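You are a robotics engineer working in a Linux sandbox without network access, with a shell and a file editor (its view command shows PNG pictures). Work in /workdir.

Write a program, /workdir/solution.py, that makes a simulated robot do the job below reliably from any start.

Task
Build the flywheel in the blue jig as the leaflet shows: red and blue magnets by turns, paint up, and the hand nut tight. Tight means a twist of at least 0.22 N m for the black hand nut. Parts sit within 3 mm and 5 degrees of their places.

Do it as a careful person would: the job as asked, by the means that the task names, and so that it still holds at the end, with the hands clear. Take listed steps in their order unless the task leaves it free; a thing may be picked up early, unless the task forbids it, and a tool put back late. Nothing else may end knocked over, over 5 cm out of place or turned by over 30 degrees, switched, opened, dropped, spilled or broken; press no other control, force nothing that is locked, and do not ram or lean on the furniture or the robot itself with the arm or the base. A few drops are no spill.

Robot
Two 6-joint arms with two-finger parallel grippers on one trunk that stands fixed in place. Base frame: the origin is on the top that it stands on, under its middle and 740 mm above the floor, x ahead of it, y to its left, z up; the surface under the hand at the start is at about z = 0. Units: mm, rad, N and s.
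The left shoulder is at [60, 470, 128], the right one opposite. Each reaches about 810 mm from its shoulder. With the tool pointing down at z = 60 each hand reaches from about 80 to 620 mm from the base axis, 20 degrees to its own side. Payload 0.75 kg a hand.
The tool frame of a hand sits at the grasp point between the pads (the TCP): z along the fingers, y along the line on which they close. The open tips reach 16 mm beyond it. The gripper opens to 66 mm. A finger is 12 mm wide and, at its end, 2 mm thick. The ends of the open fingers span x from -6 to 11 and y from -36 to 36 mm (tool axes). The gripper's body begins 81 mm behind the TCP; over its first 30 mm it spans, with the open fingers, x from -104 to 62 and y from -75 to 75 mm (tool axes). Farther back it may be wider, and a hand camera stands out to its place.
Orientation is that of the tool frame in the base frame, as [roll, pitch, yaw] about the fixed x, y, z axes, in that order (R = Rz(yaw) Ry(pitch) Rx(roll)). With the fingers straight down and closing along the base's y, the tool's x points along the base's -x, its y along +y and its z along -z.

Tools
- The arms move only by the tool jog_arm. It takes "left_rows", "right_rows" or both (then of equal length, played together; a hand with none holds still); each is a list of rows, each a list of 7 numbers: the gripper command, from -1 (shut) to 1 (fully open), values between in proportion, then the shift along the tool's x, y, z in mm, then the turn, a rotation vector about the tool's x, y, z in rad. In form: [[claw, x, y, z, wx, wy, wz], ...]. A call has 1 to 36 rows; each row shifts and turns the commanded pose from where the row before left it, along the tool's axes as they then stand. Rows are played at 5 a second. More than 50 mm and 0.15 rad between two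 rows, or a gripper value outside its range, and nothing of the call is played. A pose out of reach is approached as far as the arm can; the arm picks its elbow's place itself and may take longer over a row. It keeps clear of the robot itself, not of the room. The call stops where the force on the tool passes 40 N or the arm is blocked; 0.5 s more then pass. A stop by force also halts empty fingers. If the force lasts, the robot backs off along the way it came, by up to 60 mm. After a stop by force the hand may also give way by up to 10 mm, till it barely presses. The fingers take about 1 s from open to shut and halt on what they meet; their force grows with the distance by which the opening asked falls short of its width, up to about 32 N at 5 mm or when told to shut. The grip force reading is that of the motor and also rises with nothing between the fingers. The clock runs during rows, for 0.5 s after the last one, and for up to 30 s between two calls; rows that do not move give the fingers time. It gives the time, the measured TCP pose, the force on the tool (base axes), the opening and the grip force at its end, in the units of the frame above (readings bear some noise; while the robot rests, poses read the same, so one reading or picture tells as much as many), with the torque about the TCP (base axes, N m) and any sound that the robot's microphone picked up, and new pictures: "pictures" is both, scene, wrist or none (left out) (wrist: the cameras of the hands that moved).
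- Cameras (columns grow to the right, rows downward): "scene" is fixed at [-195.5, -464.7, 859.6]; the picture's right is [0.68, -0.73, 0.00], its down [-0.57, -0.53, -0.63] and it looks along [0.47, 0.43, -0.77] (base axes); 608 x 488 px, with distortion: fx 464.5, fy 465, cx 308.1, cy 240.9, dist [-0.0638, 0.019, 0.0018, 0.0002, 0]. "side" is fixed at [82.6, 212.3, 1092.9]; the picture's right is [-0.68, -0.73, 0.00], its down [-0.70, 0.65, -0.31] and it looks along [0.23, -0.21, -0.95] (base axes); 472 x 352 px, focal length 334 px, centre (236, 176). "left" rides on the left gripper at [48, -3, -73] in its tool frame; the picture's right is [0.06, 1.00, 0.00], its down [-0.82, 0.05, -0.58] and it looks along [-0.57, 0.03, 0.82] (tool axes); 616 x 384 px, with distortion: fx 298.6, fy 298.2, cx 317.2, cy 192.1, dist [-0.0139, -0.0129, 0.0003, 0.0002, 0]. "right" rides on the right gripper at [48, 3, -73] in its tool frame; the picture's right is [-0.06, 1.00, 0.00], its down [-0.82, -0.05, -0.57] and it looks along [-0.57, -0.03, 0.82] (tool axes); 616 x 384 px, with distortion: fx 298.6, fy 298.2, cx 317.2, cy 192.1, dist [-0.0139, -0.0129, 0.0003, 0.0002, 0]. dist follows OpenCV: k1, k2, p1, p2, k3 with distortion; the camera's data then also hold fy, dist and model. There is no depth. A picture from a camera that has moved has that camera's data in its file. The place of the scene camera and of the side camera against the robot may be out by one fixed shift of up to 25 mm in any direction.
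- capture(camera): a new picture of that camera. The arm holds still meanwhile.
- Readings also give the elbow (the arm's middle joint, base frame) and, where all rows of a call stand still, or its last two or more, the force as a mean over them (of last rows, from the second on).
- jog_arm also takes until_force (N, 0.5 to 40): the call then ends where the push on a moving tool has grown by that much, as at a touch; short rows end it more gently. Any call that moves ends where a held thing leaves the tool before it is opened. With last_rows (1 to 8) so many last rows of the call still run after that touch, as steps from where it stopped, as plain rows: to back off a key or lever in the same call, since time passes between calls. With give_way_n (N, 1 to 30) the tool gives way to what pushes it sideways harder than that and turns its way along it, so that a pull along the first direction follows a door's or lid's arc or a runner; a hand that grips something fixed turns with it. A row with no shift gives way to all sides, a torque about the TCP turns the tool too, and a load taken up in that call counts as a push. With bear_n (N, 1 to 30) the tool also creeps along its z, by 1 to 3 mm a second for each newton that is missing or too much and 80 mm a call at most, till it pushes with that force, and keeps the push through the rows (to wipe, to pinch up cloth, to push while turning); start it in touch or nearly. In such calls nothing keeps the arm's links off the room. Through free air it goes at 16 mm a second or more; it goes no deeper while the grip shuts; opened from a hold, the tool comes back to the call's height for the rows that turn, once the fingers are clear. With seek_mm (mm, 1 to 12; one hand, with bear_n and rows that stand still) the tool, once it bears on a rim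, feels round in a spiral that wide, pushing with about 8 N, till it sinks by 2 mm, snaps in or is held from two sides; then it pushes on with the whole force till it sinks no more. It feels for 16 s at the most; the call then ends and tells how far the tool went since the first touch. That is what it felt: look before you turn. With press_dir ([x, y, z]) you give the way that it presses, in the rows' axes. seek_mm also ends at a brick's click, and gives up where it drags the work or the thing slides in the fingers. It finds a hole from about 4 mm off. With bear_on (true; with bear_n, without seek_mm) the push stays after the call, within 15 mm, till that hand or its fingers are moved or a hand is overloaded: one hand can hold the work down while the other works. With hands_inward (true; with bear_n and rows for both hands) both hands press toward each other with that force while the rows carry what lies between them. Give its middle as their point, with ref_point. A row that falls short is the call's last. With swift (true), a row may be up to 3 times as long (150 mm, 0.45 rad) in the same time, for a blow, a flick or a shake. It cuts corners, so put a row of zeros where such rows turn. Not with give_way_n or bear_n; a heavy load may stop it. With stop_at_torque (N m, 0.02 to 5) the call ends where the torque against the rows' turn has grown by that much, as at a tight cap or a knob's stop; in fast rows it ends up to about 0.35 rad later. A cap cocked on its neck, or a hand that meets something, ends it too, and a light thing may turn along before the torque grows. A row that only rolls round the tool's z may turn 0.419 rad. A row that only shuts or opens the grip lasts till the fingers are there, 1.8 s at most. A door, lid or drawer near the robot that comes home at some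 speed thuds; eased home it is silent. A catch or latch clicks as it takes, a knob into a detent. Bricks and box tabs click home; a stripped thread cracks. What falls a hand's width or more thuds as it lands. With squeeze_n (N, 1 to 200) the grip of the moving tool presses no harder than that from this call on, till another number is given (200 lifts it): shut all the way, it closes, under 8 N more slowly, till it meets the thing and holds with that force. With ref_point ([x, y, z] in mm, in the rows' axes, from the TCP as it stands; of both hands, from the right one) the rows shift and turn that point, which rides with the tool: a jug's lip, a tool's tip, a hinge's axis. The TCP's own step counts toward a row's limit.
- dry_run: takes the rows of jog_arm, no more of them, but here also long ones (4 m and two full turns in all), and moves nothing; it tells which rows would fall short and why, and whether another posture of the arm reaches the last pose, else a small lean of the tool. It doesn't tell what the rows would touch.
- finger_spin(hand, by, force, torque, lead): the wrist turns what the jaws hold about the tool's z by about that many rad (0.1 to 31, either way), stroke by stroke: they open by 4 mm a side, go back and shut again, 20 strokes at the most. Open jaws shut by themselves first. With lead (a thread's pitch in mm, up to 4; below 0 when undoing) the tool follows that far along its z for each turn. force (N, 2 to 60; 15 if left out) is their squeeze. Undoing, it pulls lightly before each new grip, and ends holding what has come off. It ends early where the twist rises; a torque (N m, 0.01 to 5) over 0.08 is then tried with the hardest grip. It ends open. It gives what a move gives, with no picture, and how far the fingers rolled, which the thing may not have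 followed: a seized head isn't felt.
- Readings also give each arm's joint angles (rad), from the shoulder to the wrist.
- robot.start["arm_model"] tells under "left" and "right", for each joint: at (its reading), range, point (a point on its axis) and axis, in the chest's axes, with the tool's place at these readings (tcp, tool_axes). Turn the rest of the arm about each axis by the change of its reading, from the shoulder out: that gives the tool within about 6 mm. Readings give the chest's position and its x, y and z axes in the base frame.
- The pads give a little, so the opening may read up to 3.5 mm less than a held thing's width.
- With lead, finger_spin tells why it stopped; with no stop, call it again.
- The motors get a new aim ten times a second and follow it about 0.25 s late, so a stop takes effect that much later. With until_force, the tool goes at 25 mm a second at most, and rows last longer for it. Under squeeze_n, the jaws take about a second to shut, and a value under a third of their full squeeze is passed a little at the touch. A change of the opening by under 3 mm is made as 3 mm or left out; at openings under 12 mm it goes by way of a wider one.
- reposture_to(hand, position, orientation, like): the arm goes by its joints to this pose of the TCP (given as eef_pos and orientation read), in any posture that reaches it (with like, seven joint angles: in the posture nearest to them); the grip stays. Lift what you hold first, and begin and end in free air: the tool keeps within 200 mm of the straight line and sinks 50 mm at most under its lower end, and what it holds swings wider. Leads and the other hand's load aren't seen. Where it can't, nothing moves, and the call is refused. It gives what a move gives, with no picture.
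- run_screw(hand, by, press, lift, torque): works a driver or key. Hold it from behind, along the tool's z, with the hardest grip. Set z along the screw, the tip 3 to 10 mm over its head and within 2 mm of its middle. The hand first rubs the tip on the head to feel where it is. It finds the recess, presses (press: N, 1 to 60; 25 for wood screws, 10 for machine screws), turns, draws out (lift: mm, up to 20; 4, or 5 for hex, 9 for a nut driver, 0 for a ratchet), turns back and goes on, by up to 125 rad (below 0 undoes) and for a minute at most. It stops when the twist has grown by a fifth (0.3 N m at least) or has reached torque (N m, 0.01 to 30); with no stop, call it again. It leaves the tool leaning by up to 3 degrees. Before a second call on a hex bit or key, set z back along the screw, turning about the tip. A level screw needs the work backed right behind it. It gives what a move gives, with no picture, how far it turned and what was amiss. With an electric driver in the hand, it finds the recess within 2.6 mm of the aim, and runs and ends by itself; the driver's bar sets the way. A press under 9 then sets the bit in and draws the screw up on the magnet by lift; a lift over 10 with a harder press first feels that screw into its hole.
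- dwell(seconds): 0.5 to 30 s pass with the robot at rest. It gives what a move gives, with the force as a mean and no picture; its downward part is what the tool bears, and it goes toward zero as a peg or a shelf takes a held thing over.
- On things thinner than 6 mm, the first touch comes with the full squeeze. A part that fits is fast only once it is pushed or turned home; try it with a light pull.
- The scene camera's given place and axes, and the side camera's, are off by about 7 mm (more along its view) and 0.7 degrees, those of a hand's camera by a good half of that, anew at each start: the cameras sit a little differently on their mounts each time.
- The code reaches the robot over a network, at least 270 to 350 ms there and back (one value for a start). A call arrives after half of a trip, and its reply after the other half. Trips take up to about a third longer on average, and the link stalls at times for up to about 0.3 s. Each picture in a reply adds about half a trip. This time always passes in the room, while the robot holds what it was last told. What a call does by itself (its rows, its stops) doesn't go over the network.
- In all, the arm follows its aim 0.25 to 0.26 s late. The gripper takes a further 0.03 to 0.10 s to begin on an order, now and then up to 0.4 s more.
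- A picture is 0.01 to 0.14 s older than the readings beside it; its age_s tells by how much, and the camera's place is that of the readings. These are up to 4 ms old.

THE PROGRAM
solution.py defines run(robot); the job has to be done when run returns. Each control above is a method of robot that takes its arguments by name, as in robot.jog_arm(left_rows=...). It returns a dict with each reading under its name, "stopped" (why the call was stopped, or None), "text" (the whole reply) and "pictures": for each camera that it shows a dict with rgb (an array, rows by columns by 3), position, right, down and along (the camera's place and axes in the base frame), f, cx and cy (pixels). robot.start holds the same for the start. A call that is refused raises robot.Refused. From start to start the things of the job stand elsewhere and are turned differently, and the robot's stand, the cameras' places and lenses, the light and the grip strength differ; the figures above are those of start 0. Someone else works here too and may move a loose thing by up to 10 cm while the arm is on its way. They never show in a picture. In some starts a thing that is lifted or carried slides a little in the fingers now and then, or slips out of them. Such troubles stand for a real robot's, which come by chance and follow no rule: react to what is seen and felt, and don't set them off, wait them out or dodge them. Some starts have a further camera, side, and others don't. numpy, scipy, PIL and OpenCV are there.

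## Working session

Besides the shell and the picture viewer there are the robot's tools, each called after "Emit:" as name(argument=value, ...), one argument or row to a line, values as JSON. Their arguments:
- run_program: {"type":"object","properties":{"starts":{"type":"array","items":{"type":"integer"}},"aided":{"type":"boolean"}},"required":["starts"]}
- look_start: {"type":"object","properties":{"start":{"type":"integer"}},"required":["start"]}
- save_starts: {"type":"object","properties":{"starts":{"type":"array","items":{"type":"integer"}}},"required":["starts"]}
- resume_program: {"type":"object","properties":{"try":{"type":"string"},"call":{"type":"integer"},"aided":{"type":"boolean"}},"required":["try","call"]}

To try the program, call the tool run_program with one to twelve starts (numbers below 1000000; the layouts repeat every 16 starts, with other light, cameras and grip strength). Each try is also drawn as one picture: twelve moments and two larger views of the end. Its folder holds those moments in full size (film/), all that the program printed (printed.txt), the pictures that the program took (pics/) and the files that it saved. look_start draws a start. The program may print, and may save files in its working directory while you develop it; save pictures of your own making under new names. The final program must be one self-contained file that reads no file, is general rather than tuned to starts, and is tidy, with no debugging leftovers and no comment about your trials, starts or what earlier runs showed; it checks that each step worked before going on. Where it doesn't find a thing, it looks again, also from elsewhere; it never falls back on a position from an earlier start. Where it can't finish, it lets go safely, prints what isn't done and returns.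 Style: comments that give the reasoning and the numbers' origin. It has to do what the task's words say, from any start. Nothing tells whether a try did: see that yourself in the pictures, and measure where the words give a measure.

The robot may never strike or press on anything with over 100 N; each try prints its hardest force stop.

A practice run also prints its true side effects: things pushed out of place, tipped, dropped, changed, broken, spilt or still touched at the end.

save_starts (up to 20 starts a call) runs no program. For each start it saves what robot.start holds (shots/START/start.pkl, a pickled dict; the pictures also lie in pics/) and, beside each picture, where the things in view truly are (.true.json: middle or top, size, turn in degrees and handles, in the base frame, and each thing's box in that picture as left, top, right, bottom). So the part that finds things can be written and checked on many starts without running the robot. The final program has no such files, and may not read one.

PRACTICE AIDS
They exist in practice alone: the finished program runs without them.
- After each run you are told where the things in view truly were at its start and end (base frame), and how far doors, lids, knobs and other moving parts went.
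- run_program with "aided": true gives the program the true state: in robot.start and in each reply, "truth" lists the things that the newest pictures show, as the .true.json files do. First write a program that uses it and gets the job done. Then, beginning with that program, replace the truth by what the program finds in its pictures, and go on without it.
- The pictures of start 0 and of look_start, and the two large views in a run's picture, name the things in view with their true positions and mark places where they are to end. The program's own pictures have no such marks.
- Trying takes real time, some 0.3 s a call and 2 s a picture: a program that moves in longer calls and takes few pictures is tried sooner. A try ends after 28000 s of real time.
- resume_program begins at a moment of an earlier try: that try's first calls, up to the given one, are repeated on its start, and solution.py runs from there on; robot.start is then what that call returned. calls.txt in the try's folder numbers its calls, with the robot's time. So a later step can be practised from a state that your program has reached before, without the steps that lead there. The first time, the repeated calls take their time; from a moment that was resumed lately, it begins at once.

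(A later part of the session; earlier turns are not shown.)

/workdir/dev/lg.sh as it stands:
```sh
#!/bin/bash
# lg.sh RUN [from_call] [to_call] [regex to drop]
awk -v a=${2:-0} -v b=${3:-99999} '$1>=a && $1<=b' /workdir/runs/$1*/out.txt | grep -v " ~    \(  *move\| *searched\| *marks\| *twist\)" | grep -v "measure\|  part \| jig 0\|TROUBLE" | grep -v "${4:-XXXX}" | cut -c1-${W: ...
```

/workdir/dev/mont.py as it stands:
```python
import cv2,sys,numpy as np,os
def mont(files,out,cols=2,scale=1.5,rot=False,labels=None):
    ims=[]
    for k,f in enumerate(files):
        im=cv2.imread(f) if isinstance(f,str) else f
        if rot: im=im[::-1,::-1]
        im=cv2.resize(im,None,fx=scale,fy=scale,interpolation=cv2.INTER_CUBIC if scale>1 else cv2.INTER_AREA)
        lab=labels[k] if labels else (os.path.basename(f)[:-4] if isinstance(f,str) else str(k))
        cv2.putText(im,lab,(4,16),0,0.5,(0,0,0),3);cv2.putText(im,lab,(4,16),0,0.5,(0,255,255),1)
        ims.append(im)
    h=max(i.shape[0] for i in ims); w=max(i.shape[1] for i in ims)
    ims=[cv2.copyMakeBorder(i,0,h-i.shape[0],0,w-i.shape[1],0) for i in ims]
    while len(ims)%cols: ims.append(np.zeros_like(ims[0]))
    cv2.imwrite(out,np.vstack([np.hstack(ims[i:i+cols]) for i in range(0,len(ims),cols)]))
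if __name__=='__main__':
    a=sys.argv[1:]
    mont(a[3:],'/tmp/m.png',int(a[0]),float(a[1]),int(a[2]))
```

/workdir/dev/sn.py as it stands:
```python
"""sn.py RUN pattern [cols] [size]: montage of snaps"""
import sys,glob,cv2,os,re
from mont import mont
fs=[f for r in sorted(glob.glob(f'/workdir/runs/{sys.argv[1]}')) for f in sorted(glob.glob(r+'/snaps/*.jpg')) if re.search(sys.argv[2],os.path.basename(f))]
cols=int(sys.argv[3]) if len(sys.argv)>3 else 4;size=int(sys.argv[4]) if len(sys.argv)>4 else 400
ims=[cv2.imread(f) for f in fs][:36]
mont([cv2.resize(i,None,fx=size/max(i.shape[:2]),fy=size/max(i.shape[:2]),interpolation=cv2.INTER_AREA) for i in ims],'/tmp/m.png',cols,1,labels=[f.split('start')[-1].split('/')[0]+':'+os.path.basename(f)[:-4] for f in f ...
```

```bash
cd /workdir; W=150 dev/lg.sh 018_start109 145 165; echo ....; W=150 dev/lg.sh 018_start109 236 312 "truth\|guide"
```

```text
145 554    check seated 0.78 = 0.88 0.89, 1.00 [0.3 0.4 0.1|0.0 0.0 0.6] proud 0.75 = 0.88 0.85 [0.8 -1.2 2.0|0.2 -0.1 0.6]
145 554 PART rivet 0.65 (183.8 -252.5 -0.0 t0.0 h0.0) ('right', 1.0)
146 560    fit rivet 0.46 = 0.68 0.68, 1.00 (184.4 -253.0 0.4 t0.1 h0.0) [0.5 -0.6 0.4|-0.0 0.1 0.0]
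146 560    plan cost 1.0 lean 0 opening 21 goal 21
147 564    fit rivet 0.46 = 0.71 0.65, 1.00 (184.3 -253.1 0.5 t0.3 h0.0) [-0.1 -0.0 0.1|-0.0 -0.3 -0.0]
148 565    at [0.36 0.69 0.53]
148 565    at [0.36 0.69 0.53]
149 567 ~       truth steel rivet [184.0, -253.0, 11.0] yaw 179.0 tilt 3
149 567    grip 9.5 of 11.0
150 569 ~       truth steel rivet [184.0, -254.0, 37.0] yaw 179.0 tilt 3
150 569    feel 0.85 1.00 [-0.1 0.4 -0.0|-2.7 0.5 0.0] *
150 569    deliver ('cost 2.4', '(23.4 -13.5 22.0 t0.0 h-60.0)')
151 574 ~       truth steel rivet [344.0, -53.0, 68.0] yaw 119.0 tilt 1
151 574    feel 0.59 1.00 [0.1 -0.1 -0.2|0.2 0.2 -0.0] 
151 574    guide 0.73 0.84 [0.3 0.1 -0.1|0.0 0.0 0.6]
151 574    over [-0.3 0.7 34.7|0.2 0.1 -0.5]
152 577 ~       truth steel rivet [344.0, -53.0, 57.0] yaw 120.0 tilt 1
152 577    feel 0.61 1.00 [-0.1 0.1 0.4|-0.4 0.2 0.0] 
152 577    guide 0.71 0.84 [0.3 -0.0 0.0|0.0 -0.0 0.7]
152 577    over [0.1 0.8 23.7|0.8 0.1 -0.2]
153 579 ~       truth steel rivet [344.0, -54.0, 47.0] yaw 120.0 tilt 1
153 579    feel 0.67 1.00 [0.2 -0.1 -0.2|0.4 0.8 -0.1] 
153 579    depth 13.8 [0.4 -0.5 13.7|-0.8 0.4 -0.1]
154 581 ~       truth steel rivet [344.0, -54.0, 43.0] yaw 119.0 tilt 1
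154 581    sink to 9.0
154 581    feel 0.82 1.00 [0.1 -0.1 -0.1|0.3 0.2 -0.0] 
154 581    depth 9.6 [0.3 -0.3 9.6|-0.3 -0.1 0.1]
155 583 ~       truth steel rivet [297.0, -27.0, 33.0] yaw -162.0 tilt 0
155 583 ~       truth steel rivet [344.0, -54.0, 33.0] yaw 119.0 tilt 0
157 590    check seated 0.39 = 0.69 0.57, 1.00 [0.1 0.4 -0.1|-0.0 -0.0 0.7] proud 0.47 = 0.72 0.66 [-0.5 1.3 2.6|-5.2 -0.2 0.7]
162 606    check seated 0.66 = 0.85 0.78, 1.00 [0.3 0.3 -0.1|0.0 -0.0 0.7] proud 0.64 = 0.85 0.76 [0.2 -1.1 1.7|0.6 -0.9 0.7]
162 606 PART cage 0.63 (262.2 227.5 -0.0 t0.0 h22.5) ('left', 1.8)
164 615    fit cage 0.57 = 0.77 0.73, 1.00 (261.7 228.4 1.2 t0.4 h23.3) [-0.4 1.0 1.2|-0.3 0.2 0.8]
164 615    plan cost 1.8 lean 0 opening 12 goal 7
165 619    fit cage 0.34 = 0.49 0.71, 0.48 (261.2 228.5 0.9 t0.2 h22.7) [-0.6 0.1 -0.3|0.1 -0.4 -0.6]
....
236 831    fit blue magnet 0.60 = 0.80 0.75, 1.00 (353.0 -259.4 6.1 t0.2 h0.4) [0.4 -0.4 0.6|0.0 -0.2 -0.0]
237 833    at [-1.41  0.14 -1.73]
238 835    at [-0.81  0.44 -0.93]
239 836    grip 5.0 of 6.2
240 838    feel 0.59 1.00 [-0.2 -0.2 -0.3|-0.3 0.3 -1.2] *
240 838    deliver ('cost 1.0', '(34.2 -34.2 35.5 t0.0 h-45.0)')
241 845    feel 0.67 1.00 [0.0 0.0 0.1|-0.1 0.3 -0.3] 
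241 845    over [1.1 -0.5 41.6|-0.1 0.1 0.9]
242 847    feel 0.73 1.00 [0.0 0.0 -0.1|-0.3 -0.1 -0.3] 
242 847    over [-0.5 0.9 34.5|0.3 -0.2 0.0]
243 849    feel 0.59 1.00 [-0.2 -0.0 0.1|0.1 -0.4 0.0] 
243 849    depth 22.3 [-0.5 0.3 22.2|0.6 -0.1 0.1]
244 851    sink to 12.0
244 851    feel 0.62 1.00 [-0.3 -0.1 0.1|0.4 -0.4 0.2] 
244 851    depth 11.8 [-0.1 0.2 11.7|0.5 -0.4 -0.2]
247 859    check seated 0.67 = 0.79 0.85, 1.00 [1.1 0.8 0.3|0.0 -0.0 1.5] proud 0.64 = 0.79 0.82 [0.2 -0.8 2.3|-1.0 -0.4 2.0]
247 859 PART blue magnet 0.67 (311.4 -270.0 -0.0 t0.0 h0.0) ('right', 1.8)
248 864    fit blue magnet 0.61 = 0.79 0.77, 1.00 (310.9 -259.2 5.7 t0.1 h0.3) [-0.5 10.7 5.7|-0.0 -0.1 0.3]
248 864    plan cost 1.5 lean 0 opening 16.2 goal 0
249 866    fit blue magnet 0.60 = 0.80 0.76, 1.00 (310.9 -259.3 6.1 t0.1 h0.3) [-0.0 -0.1 0.4|0.0 -0.0 -0.0]
250 868    at [ 0.1  -0.19  0.33]
250 868    at [ 0.1  -0.19  0.33]
251 870    grip 5.0 of 6.2
252 872    feel 0.62 1.00 [-0.9 -0.0 0.0|-2.2 -0.2 -2.3] *
252 872    deliver ('cost 1.9', '(34.2 34.2 35.5 t0.0 h45.0)')
253 877    feel 0.62 1.00 [-0.1 0.1 0.1|-0.5 0.0 0.2] 
253 877    over [0.8 2.3 41.1|0.1 0.3 -0.2]
254 879    feel 0.66 1.00 [0.1 -0.0 -0.0|0.5 0.4 -0.3] 
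254 879    over [-0.2 2.0 35.1|0.3 -0.8 0.5]
255 881    feel 0.51 1.00 [0.0 0.0 -0.1|-0.5 0.2 -0.3] 
255 881    depth 28.2 [-0.0 -0.6 28.1|-0.1 0.5 0.3]
256 883    feel 0.49 1.00 [-0.0 0.0 -0.1|-0.2 -0.3 0.0] 
256 883    over [-0.1 -0.6 33.9|-0.1 0.8 -0.1]
257 886    feel 0.48 1.00 [-0.0 -0.0 -0.2|0.2 -0.4 0.3] 
257 886    depth 28.4 [0.5 -0.8 28.3|0.3 -0.2 -0.1]
258 888    feel 0.47 1.00 [-0.1 -0.0 -0.0|0.1 -0.8 0.4] 
258 888    over [-0.4 1.0 32.4|0.7 0.4 -0.7]
259 891    feel 0.38 1.00 [0.2 0.0 0.2|0.1 0.5 0.0] 
259 891    depth 27.4 [1.2 -2.9 27.2|-0.8 -0.3 0.0]
260 893    feel 0.40 1.00 [0.2 0.1 -0.2|-0.5 0.0 1.7] 
260 893    over [-0.1 1.0 36.0|-0.2 0.5 -1.8]
261 896    feel 0.43 1.00 [0.0 0.0 0.2|0.6 0.7 0.3] 
261 896    depth 25.0 [1.2 -5.1 24.7|-1.1 -0.7 -0.6]
262 898    sink to 14.5
262 898    feel 0.38 1.00 [-0.0 0.1 0.3|0.9 0.7 0.7] 
262 898    depth 24.6 [1.4 -5.6 24.4|-0.9 -1.4 -1.3]
263 901    sink to 14.5
263 901    feel 0.36 1.00 [-0.0 0.1 0.3|0.9 0.9 0.7] 
263 901    depth 24.5 [1.4 -5.6 24.3|-0.9 -1.9 -1.2]
264 904    feel 0.39 1.00 [-0.1 0.1 0.2|0.7 0.5 0.4] 
264 904    over [1.4 -1.3 37.4|0.2 -1.1 -0.4]
265 906    feel 0.52 1.00 [0.1 -0.0 -0.1|-0.4 0.4 -0.2] 
265 906    depth 27.0 [1.7 -3.7 26.9|-0.5 0.1 0.4]
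266 908    feel 0.44 1.00 [-0.0 0.0 -0.0|-0.6 0.2 -0.6] 
266 908    over [0.1 -0.1 37.1|-0.6 0.4 0.7]
267 911    feel 0.50 1.00 [-0.0 -0.0 -0.2|-0.1 -0.4 -0.4] 
267 911    depth 25.8 [-0.3 -2.6 25.8|0.1 -0.3 0.5]
268 913    sink to 13.5
268 913    feel 0.40 1.00 [-0.4 -0.1 -0.2|1.4 -0.5 -0.5] 
268 913    depth 23.9 [0.7 -4.5 23.8|0.3 -1.8 0.5]
269 916    sink to 13.5
269 916    feel 0.39 1.00 [-0.4 -0.1 -0.2|1.1 -0.3 -0.4] 
269 916    depth 23.8 [0.8 -4.5 23.6|0.3 -1.9 0.5]
270 918    feel 0.48 1.00 [-0.3 -0.1 -0.2|0.8 0.4 -0.1] 
270 918    over [-0.3 0.5 37.7|0.3 -1.3 -0.1]
271 921    feel 0.43 1.00 [0.1 -0.0 0.2|0.3 0.4 -2.0] 
271 921    depth 32.4 [2.9 1.2 32.3|-0.3 -1.4 2.3]
272 923    feel 0.45 1.00 [-0.1 0.0 0.1|0.2 -0.3 -1.2] 
272 923    over [0.1 -0.8 37.0|0.6 0.2 0.9]
273 926    feel 0.61 1.00 [-5.1 0.6 1.8|-1.8 -42.9 1.7] *
273 926    depth 43.6 [1.6 11.6 32.7|42.9 0.1 0.4]
274 928    feel 0.43 1.00 [0.0 0.0 0.0|-0.1 0.8 0.6] 
274 928    over [0.2 0.4 36.5|-0.6 -0.4 -0.3]
275 931    feel 0.43 1.00 [-0.0 -0.0 0.0|0.2 -0.3 -0.4] 
275 931    depth 22.6 [1.6 -3.7 22.5|0.3 -0.2 0.4]
276 933    sink to 13.5
276 933    feel 0.43 1.00 [-0.1 0.0 -0.1|0.0 -0.5 -0.5] 
276 933    depth 22.2 [1.5 -4.2 22.2|0.1 -0.5 0.4]
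277 936    sink to 13.5
277 936    feel 0.44 1.00 [-0.1 -0.0 0.1|0.2 -0.2 -0.3] 
277 936    depth 21.8 [1.7 -4.1 21.7|-0.0 -1.0 0.1]
278 938    feel 0.76 1.00 [-3.0 -0.2 4.8|0.9 -22.5 2.1] *
278 938    over [-3.8 5.2 32.0|16.8 15.1 -1.7]
278 938 trouble: the blue magnet won't go in
281 943    feel 0.88 1.00 [-0.0 -0.1 0.3|0.3 0.5 0.7] *
281 943    deliver ('cost 0.9', '(-34.2 -34.2 35.5 t0.0 h-135.0)')
283 954    feel 0.91 1.00 [-0.0 0.0 -0.1|0.0 0.1 0.2] 
283 954    over [0.3 0.4 40.9|0.0 0.3 -0.8]
284 956    feel 0.95 1.00 [0.0 -0.0 -0.0|0.1 -0.0 -0.5] 
284 956    over [0.0 1.4 33.8|0.1 0.0 0.4]
285 958    feel 0.91 1.00 [0.1 0.0 -0.1|-0.3 -0.2 -0.4] 
285 958    depth 26.9 [-2.1 0.6 26.8|-0.2 0.6 0.1]
286 960    sink to 8.5
286 960    feel 0.92 1.00 [-0.2 0.0 -0.0|-0.2 -0.4 -1.2] 
286 960    depth 25.4 [-5.9 0.9 25.1|-0.6 2.3 0.3]
287 963    sink to 8.5
287 963    feel 0.88 1.00 [-0.2 0.0 -0.1|-0.3 -0.5 -1.4] 
287 963    depth 25.5 [-6.8 0.8 25.0|-0.5 3.1 0.3]
288 965    feel 0.94 1.00 [-0.1 0.1 0.0|0.5 -0.1 -1.2] 
288 965    over [-0.1 0.3 33.2|0.0 -0.2 1.4]
289 968    feel 0.93 1.00 [0.0 -0.1 -0.1|-0.4 0.1 0.8] 
289 968    depth 25.3 [-0.8 1.0 25.2|-0.1 0.3 -1.0]
290 970    sink to 9.0
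290 970    feel 0.87 1.00 [0.0 -0.1 -0.3|-1.2 -0.1 0.9] 
290 970    depth 9.8 [-0.5 0.5 9.7|-0.1 0.8 -1.2]
293 977    check seated 0.35 = 0.55 0.65, 1.00 [0.5 -0.8 0.4|0.0 0.0 0.4] proud 0.38 = 0.57 0.67 [-1.1 0.7 2.7|0.6 0.6 0.6]
293 977 PART blue magnet 0.64 (507.5 -216.2 -0.0 t0.0 h28.8) ('right', 1.5)
294 982    fit blue magnet 0.36 = 0.59 0.61, 1.00 (506.8 -213.3 0.8 t0.9 h25.1) [-0.9 3.1 0.8|-0.8 -0.4 -3.7]
294 982    fit blue magnet 0.03 = 0.16 0.18, 1.00 (527.3 -212.2 3.0 t90.3 h-157.9) [9.7 0.1 -7.8|-112.4 -53.2 123.5]
294 982    fit blue magnet 0.06 = 0.21 0.26, 1.00 (525.2 -205.5 5.4 t89.8 h27.9) [8.0 5.7 -7.7|42.5 -79.1 -0.7]
294 982    fit blue magnet 0.21 = 0.35 0.60, 1.00 (508.9 -217.2 23.5 t179.5 h-16.8) [1.3 -1.1 -0.5|162.1 77.2 -0.3]
294 982    fit blue magnet 0.36 = 0.59 0.61, 1.00 (506.8 -213.3 0.8 t0.9 h25.1) [-0.9 3.1 0.8|-0.8 -0.4 -3.7]
294 982    fit blue magnet 0.50 = 0.66 0.77, 1.00 (509.3 -217.6 4.2 t15.2 h24.5) [0.1 1.4 3.7|-12.7 -8.3 -4.3]
294 982    fit blue magnet 0.50 = 0.66 0.77, 1.00 (509.3 -217.6 4.2 t15.2 h24.5) [0.1 1.4 3.7|-12.7 -8.3 -4.3]
295 988    fit blue magnet 0.47 = 0.76 0.62, 1.00 (505.7 -216.9 2.4 t4.8 h20.1) [-2.7 0.1 2.3|-2.5 -4.1 -8.7]
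295 988    fit blue magnet 0.47 = 0.76 0.62, 1.00 (505.7 -216.9 2.4 t4.8 h20.1) [-2.7 0.1 2.3|-2.5 -4.1 -8.7]
295 988    fit blue magnet 0.69 = 0.82 0.85, 1.00 (508.0 -216.0 -0.1 t0.3 h23.9) [0.3 0.2 -0.1|0.1 -0.3 -4.9]
295 988    fit blue magnet 0.69 = 0.82 0.85, 1.00 (508.0 -216.0 -0.1 t0.3 h23.9) [0.3 0.2 -0.1|0.1 -0.3 -4.9]
295 988    marks [0.39 0.39 0.5  0.43]
295 988    plan cost 1.5 lean 0 opening 16.2 goal 1
296 993    fit blue magnet 0.44 = 0.59 0.75, 1.00 (508.0 -215.4 -0.3 t0.3 h23.3) [0.0 0.7 -0.2|-0.5 0.4 -0.6]
297 995    at [-0.35 -0.04 -1.76]
298 996    at [ 0.27  0.36 -0.77]
299 998    grip 5.0 of 6.2
300 1000    feel 0.73 1.00 [-0.1 0.2 0.0|-0.2 -0.1 -0.0] *
300 1000    deliver ('cost 0.9', '(-34.2 34.2 35.5 t0.0 h135.0)')
302 1009    feel 0.75 1.00 [0.1 0.0 -0.1|-0.1 0.5 -0.5] 
302 1009    over [0.4 1.4 41.1|-0.1 0.4 -0.6]
303 1012    feel 0.77 1.00 [-0.0 -0.0 0.0|0.2 0.0 0.2] 
303 1012    over [0.6 -0.8 31.5|-0.5 -0.1 -0.3]
304 1014    feel 0.72 1.00 [0.0 0.1 -0.0|-0.6 0.1 -0.1] 
304 1014    depth 25.5 [1.0 0.2 25.4|0.2 -0.8 0.1]
305 1016    sink to 12.0
305 1016    feel 0.66 1.00 [0.2 0.0 -0.2|-0.2 0.7 0.1] 
305 1016    depth 16.2 [-0.0 -0.7 16.1|0.4 -0.2 -0.3]
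306 1018    sink to 12.0
306 1018    feel 0.64 1.00 [-0.1 -0.0 -0.0|0.1 -0.6 0.2] 
306 1018    depth 12.3 [0.4 -1.0 12.1|-0.8 -0.1 -0.4]
309 1025    check seated 0.47 = 0.71 0.66, 1.00 [-0.6 -0.9 -0.2|0.1 -0.1 4.6] proud 0.50 = 0.69 0.72 [-1.5 -1.7 4.3|-2.4 -1.1 1.5]
309 1025 PART blue magnet 0.37 (215.2 -277.7 -0.0 t0.0 h-115.2) ('right', 1.5)
310 1030    fit blue magnet 0.06 = 0.23 0.28, 1.00 (212.2 -266.7 -0.3 t0.2 h-117.9) [-2.9 10.9 -0.3|0.2 0.1 -2.7]
310 1030    fit blue magnet 0.25 = 0.43 0.58, 1.00 (212.1 -288.7 4.8 t89.6 h68.5) [0.6 -0.8 -6.0|-48.1 -115.4 -125.8]
310 1030    fit blue magnet 0.48 = 0.56 0.86, 1.00 (223.8 -255.8 6.9 t90.0 h71.6) [3.9 9.6 -6.2|50.4 113.2 -123.8]
310 1030    fit blue magnet 0.05 = 0.18 0.29, 1.00 (222.5 -269.9 24.2 t179.6 h18.3) [6.2 5.7 0.2|-160.7 80.8 0.6]
310 1030    fit blue magnet 0.06 = 0.23 0.28, 1.00 (212.2 -266.7 -0.3 t0.2 h-117.9) [-2.9 10.9 -0.3|0.2 0.1 -2.7]
310 1030    fit blue magnet 0.59 = 0.65 0.90, 1.00 (223.7 -255.9 6.7 t86.5 h72.8) [3.7 9.5 -5.7|50.8 108.1 -126.8]
310 1030    fit blue magnet 0.29 = 0.44 0.66, 1.00 (212.0 -288.6 5.5 t89.4 h60.7) [0.3 -0.7 -5.2|39.6 118.1 125.8]
311 1036    fit blue magnet 0.23 = 0.47 0.50, 1.00 (224.8 -257.5 5.6 t89.8 h77.8) [5.0 7.8 -7.5|55.9 107.3 -120.6]
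311 1036    fit blue magnet 0.21 = 0.46 0.45, 1.00 (225.2 -257.2 4.9 t90.2 h72.2) [5.3 8.2 -8.3|51.4 112.7 -123.2]
311 1036    fit blue magnet 0.12 = 0.25 0.49, 1.00 (212.5 -290.0 4.5 t89.0 h61.2) [0.8 -2.1 -6.1|39.3 118.0 126.5]
311 1036    fit blue magnet 0.12 = 0.27 0.45, 1.00 (213.2 -289.6 3.9 t89.6 h67.5) [1.1 -1.5 -6.8|-41.8 -118.4 -126.4]
311 1036    marks [0.3  0.28 0.15 0.16]
311 1036 trouble: the blue magnet can't be reached
312 1038 PART blue magnet 0.20 (224.8 -257.5 5.6 t89.8 h77.8) None
```

```bash
cd /workdir/dev; export OMP_NUM_THREADS=1; grep "truth" ../runs/018_start109/out.txt | awk '$1>=252 && $1<=292' | cut -c1-120; python3 sn.py 018_start109 '^02(5[3-9]|6[0-3]|77|78|8[3-9]|90)_feel' 5 320
```

```text
252 872 ~       truth blue magnet [308.0, -257.0, 38.0] yaw 0.0 tilt 9
253 877 ~       truth blue magnet [355.0, -3.0, 83.0] yaw 42.0 tilt 10
254 879 ~       truth blue magnet [354.0, -4.0, 76.0] yaw 43.0 tilt 10
255 881 ~       truth red magnet [321.0, 7.0, 48.0] yaw 88.0 tilt 0
255 881 ~       truth red magnet [320.0, -88.0, 48.0] yaw -90.0 tilt 0
255 881 ~       truth blue magnet [354.0, -6.0, 69.0] yaw 43.0 tilt 11
255 881 ~       truth red magnet [367.0, -42.0, 48.0] yaw -2.0 tilt 0
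255 881 ~       truth blue magnet [353.0, -74.0, 48.0] yaw -45.0 tilt 0
255 881 ~       truth red magnet [273.0, -39.0, 48.0] yaw 178.0 tilt 0
256 883 ~       truth red magnet [320.0, -87.0, 48.0] yaw -90.0 tilt 0
256 883 ~       truth blue magnet [353.0, -6.0, 75.0] yaw 43.0 tilt 12
257 886 ~       truth blue magnet [353.0, -6.0, 69.0] yaw 44.0 tilt 12
258 888 ~       truth blue magnet [352.0, -5.0, 73.0] yaw 43.0 tilt 12
259 891 ~       truth red magnet [320.0, 7.0, 48.0] yaw 88.0 tilt 0
259 891 ~       truth blue magnet [354.0, -6.0, 68.0] yaw 44.0 tilt 16
259 891 ~       truth red magnet [367.0, -41.0, 48.0] yaw -2.0 tilt 0
260 893 ~       truth red magnet [319.0, -87.0, 48.0] yaw -90.0 tilt 0
260 893 ~       truth blue magnet [351.0, -4.0, 76.0] yaw 43.0 tilt 17
260 893 ~       truth blue magnet [352.0, -74.0, 48.0] yaw -45.0 tilt 0
261 896 ~       truth blue magnet [354.0, -6.0, 64.0] yaw 45.0 tilt 27
262 898 ~       truth blue magnet [354.0, -6.0, 64.0] yaw 45.0 tilt 28
264 904 ~       truth blue magnet [350.0, -5.0, 78.0] yaw 45.0 tilt 28
265 906 ~       truth blue magnet [352.0, -4.0, 67.0] yaw 46.0 tilt 28
266 908 ~       truth blue magnet [350.0, -3.0, 77.0] yaw 46.0 tilt 28
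267 911 ~       truth blue magnet [352.0, -5.0, 66.0] yaw 47.0 tilt 27
268 913 ~       truth blue magnet [352.0, -5.0, 64.0] yaw 48.0 tilt 33
270 918 ~       truth flywheel hub [320.0, -39.0, 46.0] yaw -88.0 tilt 0
270 918 ~       truth blue magnet [348.0, -2.0, 78.0] yaw 46.0 tilt 33
271 921 ~       truth blue magnet [349.0, -1.0, 74.0] yaw 46.0 tilt 32
272 923 ~       truth blue magnet [349.0, -4.0, 78.0] yaw 46.0 tilt 31
273 926 ~       truth blue magnet [351.0, -2.0, 72.0] yaw 46.0 tilt 30
274 928 ~       truth blue magnet [349.0, -3.0, 78.0] yaw 45.0 tilt 30
275 931 ~       truth blue magnet [353.0, -6.0, 64.0] yaw 46.0 tilt 31
276 933 ~       truth red magnet [320.0, 6.0, 48.0] yaw 89.0 tilt 0
276 933 ~       truth blue magnet [353.0, -6.0, 64.0] yaw 46.0 tilt 32
276 933 ~       truth red magnet [273.0, -40.0, 48.0] yaw 179.0 tilt 0
278 938 ~       truth blue magnet [350.0, -4.0, 78.0] yaw 45.0 tilt 31
280 942 ~       truth blue magnet [350.0, -4.0, 109.0] yaw 45.0 tilt 31
282 951 ~       truth blue magnet [275.0, -92.0, 109.0] yaw -124.0 tilt 13
283 954 ~       truth blue magnet [289.0, -75.0, 87.0] yaw -134.0 tilt 10
284 956 ~       truth blue magnet [289.0, -74.0, 80.0] yaw -134.0 tilt 10
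285 958 ~       truth blue magnet [290.0, -74.0, 73.0] yaw -134.0 tilt 6
286 960 ~       truth blue magnet [291.0, -72.0, 72.0] yaw -134.0 tilt 1
287 963 ~       truth blue magnet [291.0, -71.0, 72.0] yaw -134.0 tilt 1
288 965 ~       truth blue magnet [287.0, -74.0, 80.0] yaw -133.0 tilt 3
289 968 ~       truth blue magnet [288.0, -74.0, 72.0] yaw -135.0 tilt 1
290 970 ~       truth blue magnet [287.0, -74.0, 56.0] yaw -135.0 tilt 1
290 970 ~       truth red magnet [368.0, -41.0, 48.0] yaw -1.0 tilt 0
291 972 ~       truth blue magnet [288.0, -74.0, 48.0] yaw -134.0 tilt 0
291 972 ~       truth blue magnet [353.0, -73.0, 48.0] yaw -44.0 tilt 0
21
```

View /tmp/m.png

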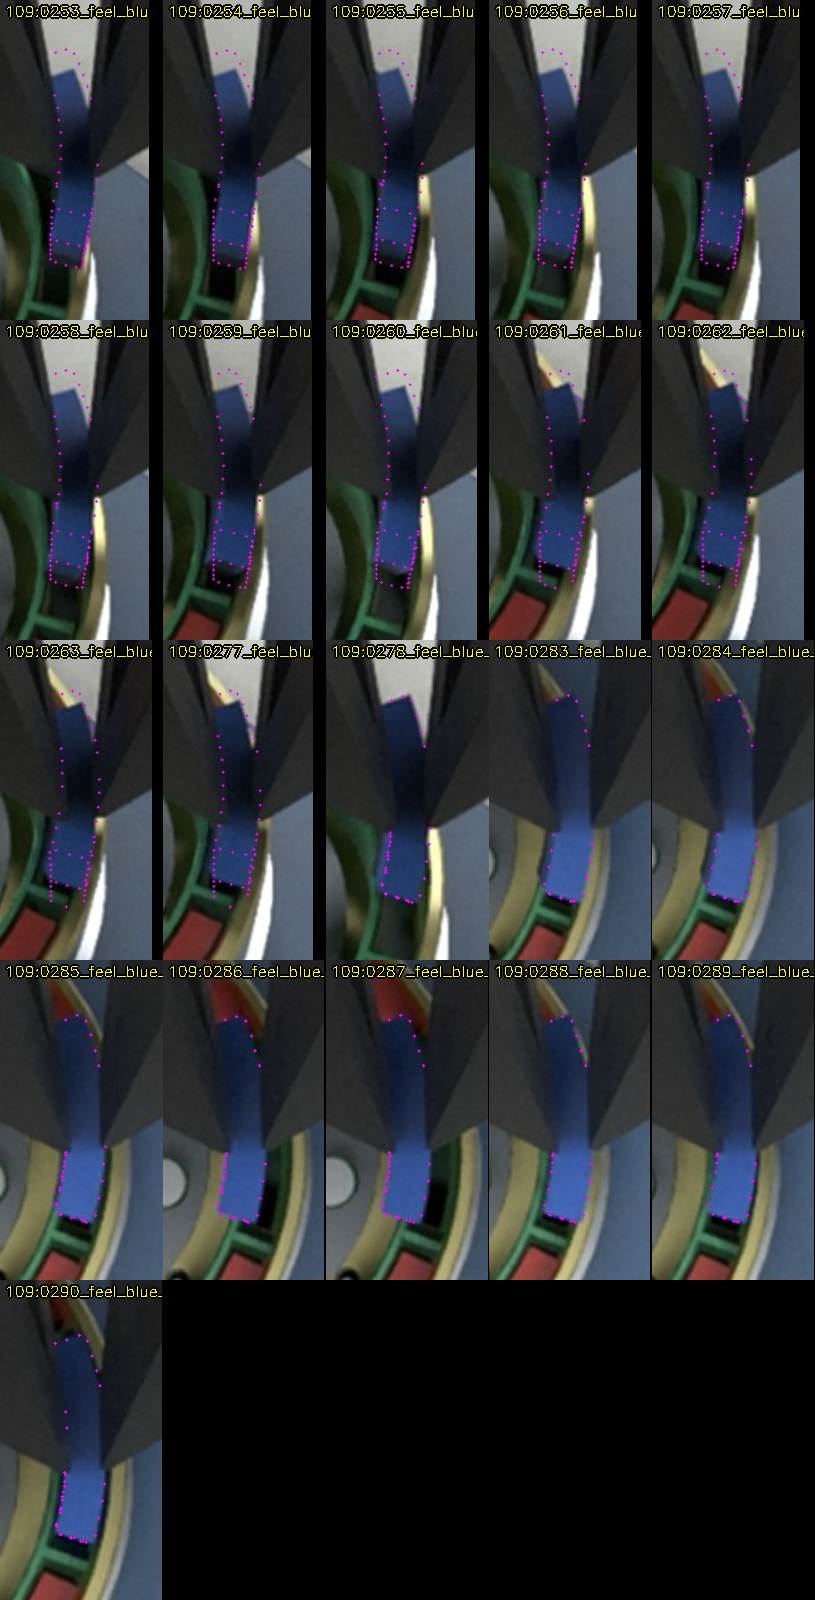

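```bash
cd /workdir; W=130 dev/lg.sh 018_start111 283 348 "guide\|fit \|truth [^r]\|48.0\]" | head -150; cd dev; export OMP_NUM_THREADS=1; python3 sn.py 018_start111 '^0(29[0-9]|30[0-3]|31[0-4]|32[0-6])_feel' 7 230
```

```text
283 935 ~       truth red magnet [271.0, 107.0, 72.0] yaw 88.0 tilt 0
283 935    feel 0.46 1.00 [-0.2 0.0 0.0|-0.3 -0.7 0.3] 
283 935    depth 24.9 [0.4 -0.3 24.7|0.7 0.4 -0.3]
284 937 ~       truth red magnet [271.0, 106.0, 72.0] yaw 91.0 tilt 1
284 937    sink to 14.0
284 937    feel 0.49 1.00 [-0.2 -0.0 0.0|-0.0 -0.7 -0.1] 
284 937    depth 24.3 [-1.1 -2.3 24.2|0.0 0.8 0.6]
285 939 ~       truth red magnet [271.0, 105.0, 72.0] yaw 91.0 tilt 2
285 939    sink to 14.0
285 939    feel 0.43 1.00 [-0.2 -0.0 -0.1|0.1 -0.4 -0.2] 
285 939    depth 24.3 [-1.7 -2.6 24.1|-0.5 1.0 0.7]
286 942 ~       truth red magnet [271.0, 107.0, 82.0] yaw 88.0 tilt 1
286 942    feel 0.46 1.00 [-0.1 -0.0 -0.1|0.2 0.1 -0.1] 
286 942    over [-0.5 -0.1 34.9|0.1 -0.1 0.3]
287 945    feel 0.43 1.00 [-0.1 0.0 0.1|-0.3 -0.6 0.4] 
287 945    depth 24.5 [0.1 -0.1 24.3|0.5 0.3 -0.2]
288 947 ~       truth red magnet [273.0, 106.0, 72.0] yaw 90.0 tilt 1
288 947    sink to 14.0
288 947    feel 0.46 1.00 [-0.2 0.0 0.2|-0.3 -0.6 -0.1] 
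288 947    depth 24.1 [-1.3 -2.4 24.0|0.1 1.1 0.4]
289 949 ~       truth red magnet [273.0, 106.0, 72.0] yaw 90.0 tilt 2
289 949    sink to 14.0
289 949    feel 0.45 1.00 [-0.1 -0.0 -0.0|-0.1 -0.6 -0.0] 
289 949    depth 24.3 [-1.9 -2.8 24.1|-0.2 1.4 0.4]
290 952 ~       truth red magnet [272.0, 107.0, 81.0] yaw 88.0 tilt 1
290 952    feel 0.50 1.00 [-0.0 0.0 0.0|-0.2 -0.3 0.1] 
290 952    over [-0.1 0.6 33.3|-0.0 0.3 -0.0]
291 954    feel 0.47 1.00 [-0.0 0.0 0.1|0.0 0.0 -0.0] 
291 954    depth 24.6 [0.6 -0.3 24.5|0.1 -0.1 0.1]
292 956    sink to 14.0
292 956    feel 0.46 1.00 [-0.0 -0.0 0.0|-0.2 0.1 0.1] 
292 956    depth 24.2 [-0.7 -2.6 24.0|-0.7 0.9 -0.5]
293 959    sink to 14.0
293 959    feel 0.43 1.00 [-0.1 -0.0 -0.0|0.1 -0.0 0.3] 
293 959    depth 24.1 [-0.7 -2.5 23.9|-0.7 0.8 -0.6]
294 961 ~       truth red magnet [271.0, 107.0, 84.0] yaw 88.0 tilt 1
294 961    feel 0.49 1.00 [0.1 -0.0 0.0|-0.1 0.4 0.4] 
294 961    over [-0.9 0.5 36.1|-0.1 -0.6 -0.4]
295 964    feel 0.44 1.00 [-0.1 -0.0 0.1|0.0 -0.6 0.1] 
295 964    depth 24.7 [0.2 -1.0 24.4|0.8 0.1 0.0]
296 966    sink to 13.5
296 966    feel 0.47 1.00 [-0.2 0.0 0.1|-0.1 -0.5 -0.5] 
296 966    depth 23.8 [-1.3 -2.8 23.7|-0.0 0.8 0.8]
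297 968    sink to 13.5
297 968    feel 0.46 1.00 [-0.2 -0.0 0.1|0.3 -0.4 -0.7] 
297 968    depth 23.7 [-1.9 -3.0 23.5|-0.4 0.8 1.1]
298 971 ~       truth red magnet [273.0, 107.0, 82.0] yaw 88.0 tilt 1
298 971    feel 0.49 1.00 [0.0 -0.0 -0.1|0.2 0.6 -0.6] 
298 971    over [1.1 0.0 34.7|0.2 -0.5 0.5]
299 974    feel 0.45 1.00 [-0.2 0.0 0.2|-0.1 -1.1 0.2] 
299 974    depth 24.4 [-0.3 -1.0 24.2|0.7 -0.2 -0.2]
300 976    sink to 14.0
300 976    feel 0.43 1.00 [-0.2 0.0 0.1|-0.2 -0.8 0.6] 
300 976    depth 24.2 [-1.1 -2.9 24.1|0.1 0.8 -1.2]
301 978 ~       truth red magnet [273.0, 105.0, 72.0] yaw 89.0 tilt 2
301 978    sink to 14.0
301 978    feel 0.42 1.00 [-0.3 -0.0 0.1|0.1 -1.1 0.7] 
301 978    depth 24.0 [-1.1 -2.8 23.9|-0.0 1.0 -1.4]
302 981 ~       truth red magnet [271.0, 106.0, 83.0] yaw 87.0 tilt 1
302 981    feel 0.51 1.00 [-0.0 -0.0 -0.0|0.2 -0.2 0.6] 
302 981    over [-0.9 -0.8 34.9|0.2 0.0 -0.5]
303 983 ~       truth red magnet [271.0, 107.0, 72.0] yaw 88.0 tilt 1
303 983    feel 0.47 1.00 [-0.1 0.0 0.2|-0.4 -0.1 -0.0] 
303 983    depth 24.0 [-0.4 0.8 23.9|0.3 0.2 -0.2]
304 986 ~       truth red magnet [271.0, 106.0, 72.0] yaw 91.0 tilt 2
304 986    sink to 13.5
304 986    feel 0.51 1.00 [-0.1 -0.0 0.1|-0.1 -0.1 -0.6] 
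304 986    depth 23.9 [-1.5 -1.2 23.6|-0.8 1.0 0.6]
305 988    sink to 13.5
305 988    feel 0.50 1.00 [-0.1 -0.0 0.1|0.0 -0.0 -0.4] 
305 988    depth 23.8 [-1.7 -1.4 23.5|-0.8 1.0 0.4]
306 990    feel 0.50 1.00 [-0.0 0.0 0.1|-0.1 0.2 -0.4] 
306 990    over [-0.5 0.2 34.6|0.1 -0.1 0.4]
307 992    feel 0.49 1.00 [-0.2 0.0 0.1|-0.4 -0.4 0.1] 
307 992    depth 24.1 [0.1 0.1 23.9|0.4 0.3 -0.4]
308 995    sink to 14.0
308 995    feel 0.44 1.00 [-0.2 -0.0 0.0|-0.2 -0.6 -0.1] 
308 995    depth 24.0 [-1.3 -2.0 23.9|0.1 0.8 0.6]
309 997    sink to 14.0
309 997    feel 0.49 1.00 [-0.2 -0.0 0.0|0.2 -0.3 -0.1] 
309 997    depth 24.0 [-1.4 -2.1 23.8|-0.4 0.8 -0.0]
310 1000 ~       truth red magnet [272.0, 107.0, 83.0] yaw 88.0 tilt 1
310 1000    feel 0.48 1.00 [0.1 0.0 -0.1|-0.2 0.4 -0.1] 
310 1000    over [0.0 0.3 35.2|-0.1 -0.7 0.2]
311 1002    feel 0.46 1.00 [-0.2 0.1 0.2|-0.0 -0.9 0.2] 
311 1002    depth 24.1 [-0.0 -0.4 23.9|0.9 0.3 -0.2]
312 1005    sink to 14.0
312 1005    feel 0.45 1.00 [-0.3 0.0 0.1|0.0 -0.7 0.1] 
312 1005    depth 23.8 [-1.8 -3.0 23.6|0.2 0.7 0.3]
313 1007    sink to 14.0
313 1007    feel 0.47 1.00 [-0.2 -0.0 0.1|0.3 -0.7 0.3] 
313 1007    depth 23.6 [-1.7 -3.2 23.5|-0.0 0.7 -0.5]
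314 1010    feel 0.46 1.00 [-0.1 0.0 0.1|-0.1 -0.2 0.1] 
314 1010    over [-0.7 -0.2 33.4|0.0 0.3 0.2]
314 1010 trouble: the red magnet won't go in
315 1011 ~       truth red magnet [271.0, 107.0, 81.0] yaw 88.0 tilt 1
316 1013 ~       truth red magnet [271.0, 108.0, 109.0] yaw 88.0 tilt 1
317 1014    feel 0.50 1.00 [0.2 -0.1 -0.3|0.2 0.6 0.1] *
317 1014    deliver False
318 1019 ~       truth red magnet [119.0, 4.0, 29.0] yaw 140.0 tilt 1
318 1019    feel 0.71 1.00 [-0.0 0.0 -0.1|-0.2 -0.3 -0.0] 
319 1021 ~       truth red magnet [119.0, 4.0, 14.0] yaw 139.0 tilt 0
319 1021    put down [1.0 -0.4 0.8|-0.0 -0.0 -0.2]
320 1023 ~       truth red magnet [119.0, 4.0, 12.0] yaw 141.0 tilt 0
321 1024 PART red magnet 2.00 (118.6 5.3 0.0 t0.0 h140.0) ('left', 1.7)
325 1045    marks [0.44 0.35 0.35 0.38]
325 1045    plan cost 2.0 lean 10 opening 16.2 goal 0
328 1057    at [-0.08  1.06 -0.77]
329 1058    at [ 0.42  1.2  -0.76]
330 1060    grip 5.2 of 6.2
331 1062 ~       truth red magnet [119.0, 5.0, 40.0] yaw 139.0 tilt 0
331 1062    feel 0.76 1.00 [0.1 0.2 -0.1|0.3 -0.4 1.5] *
331 1062    deliver ('cost 0.9', '(0.0 48.4 35.5 t0.0 h90.0)')
332 1069 ~       truth red magnet [271.0, 106.0, 89.0] yaw 87.0 tilt 1
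332 1069    feel 0.69 1.00 [0.1 -0.0 -0.0|0.1 0.5 0.1] 
332 1069    over [-0.6 -0.1 41.0|0.1 1.0 -1.0]
333 1071 ~       truth red magnet [271.0, 106.0, 79.0] yaw 88.0 tilt 1
333 1071    feel 0.65 1.00 [0.0 -0.0 -0.1|-0.0 -0.2 -0.0] 
333 1071    over [-0.2 -0.8 31.5|-0.1 -0.1 0.2]
334 1073 ~       truth red magnet [271.0, 105.0, 73.0] yaw 88.0 tilt 1
334 1073    feel 0.64 1.00 [-0.0 -0.0 0.1|0.2 0.0 0.3] 
334 1073    depth 25.2 [-0.8 -0.6 25.2|0.0 0.3 -0.3]
335 1075 ~       truth red magnet [271.0, 105.0, 71.0] yaw 89.0 tilt 3
335 1075    sink to 11.5
335 1075    feel 0.54 1.00 [-0.5 0.1 -0.1|-0.0 -1.1 0.3] 
335 1075    depth 23.6 [-1.6 -1.8 23.3|-1.2 0.8 -1.0]
336 1077 ~       truth red magnet [271.0, 105.0, 71.0] yaw 89.0 tilt 4
336 1077    sink to 11.5
336 1077    feel 0.49 1.00 [-0.4 0.1 -0.2|-0.1 -1.2 0.3] 
336 1077    depth 23.7 [-1.4 -1.8 23.1|-1.8 1.2 -1.1]
337 1080 ~       truth red magnet [271.0, 107.0, 85.0] yaw 88.0 tilt 3
337 1080    feel 0.64 1.00 [-0.4 -0.0 -0.2|0.1 -2.1 -0.0] 
337 1080    over [0.1 0.7 36.7|-0.3 -2.2 -0.3]
338 1082    feel 0.64 1.00 [-0.0 0.0 0.1|-0.1 0.1 0.1] 
338 1082    depth 24.4 [-0.4 -0.7 24.4|-0.1 -0.0 -0.4]
339 1084    sink to 12.0
339 1084    feel 0.46 1.00 [0.2 0.1 -0.2|0.2 2.0 -0.0] 
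339 1084    depth 23.8 [-1.5 -0.4 23.3|1.8 1.0 -0.1]
340 1087    sink to 12.0
340 1087    feel 0.45 1.00 [0.1 0.1 -0.2|0.4 2.0 -0.0] 
340 1087    depth 23.8 [-1.7 -0.5 23.2|1.8 1.5 -0.3]
341 1089 ~       truth red magnet [272.0, 106.0, 83.0] yaw 89.0 tilt 4
341 1089    feel 0.46 1.00 [0.2 0.1 -0.1|0.1 2.1 -0.2] 
341 1089    over [0.2 -0.8 35.0|-0.3 1.9 0.1]
342 1092 ~       truth red magnet [271.0, 106.0, 72.0] yaw 89.0 tilt 6
342 1092    feel 0.49 1.00 [-0.0 0.0 -0.0|0.1 -0.0 0.2] 
342 1092    depth 23.2 [-0.4 0.8 23.2|0.3 -0.0 -0.1]
343 1094 ~       truth red magnet [271.0, 105.0, 71.0] yaw 89.0 tilt 6
343 1094    sink to 11.5
343 1094    feel 0.46 1.00 [0.0 -0.0 -0.0|0.3 -0.1 0.3] 
19
```

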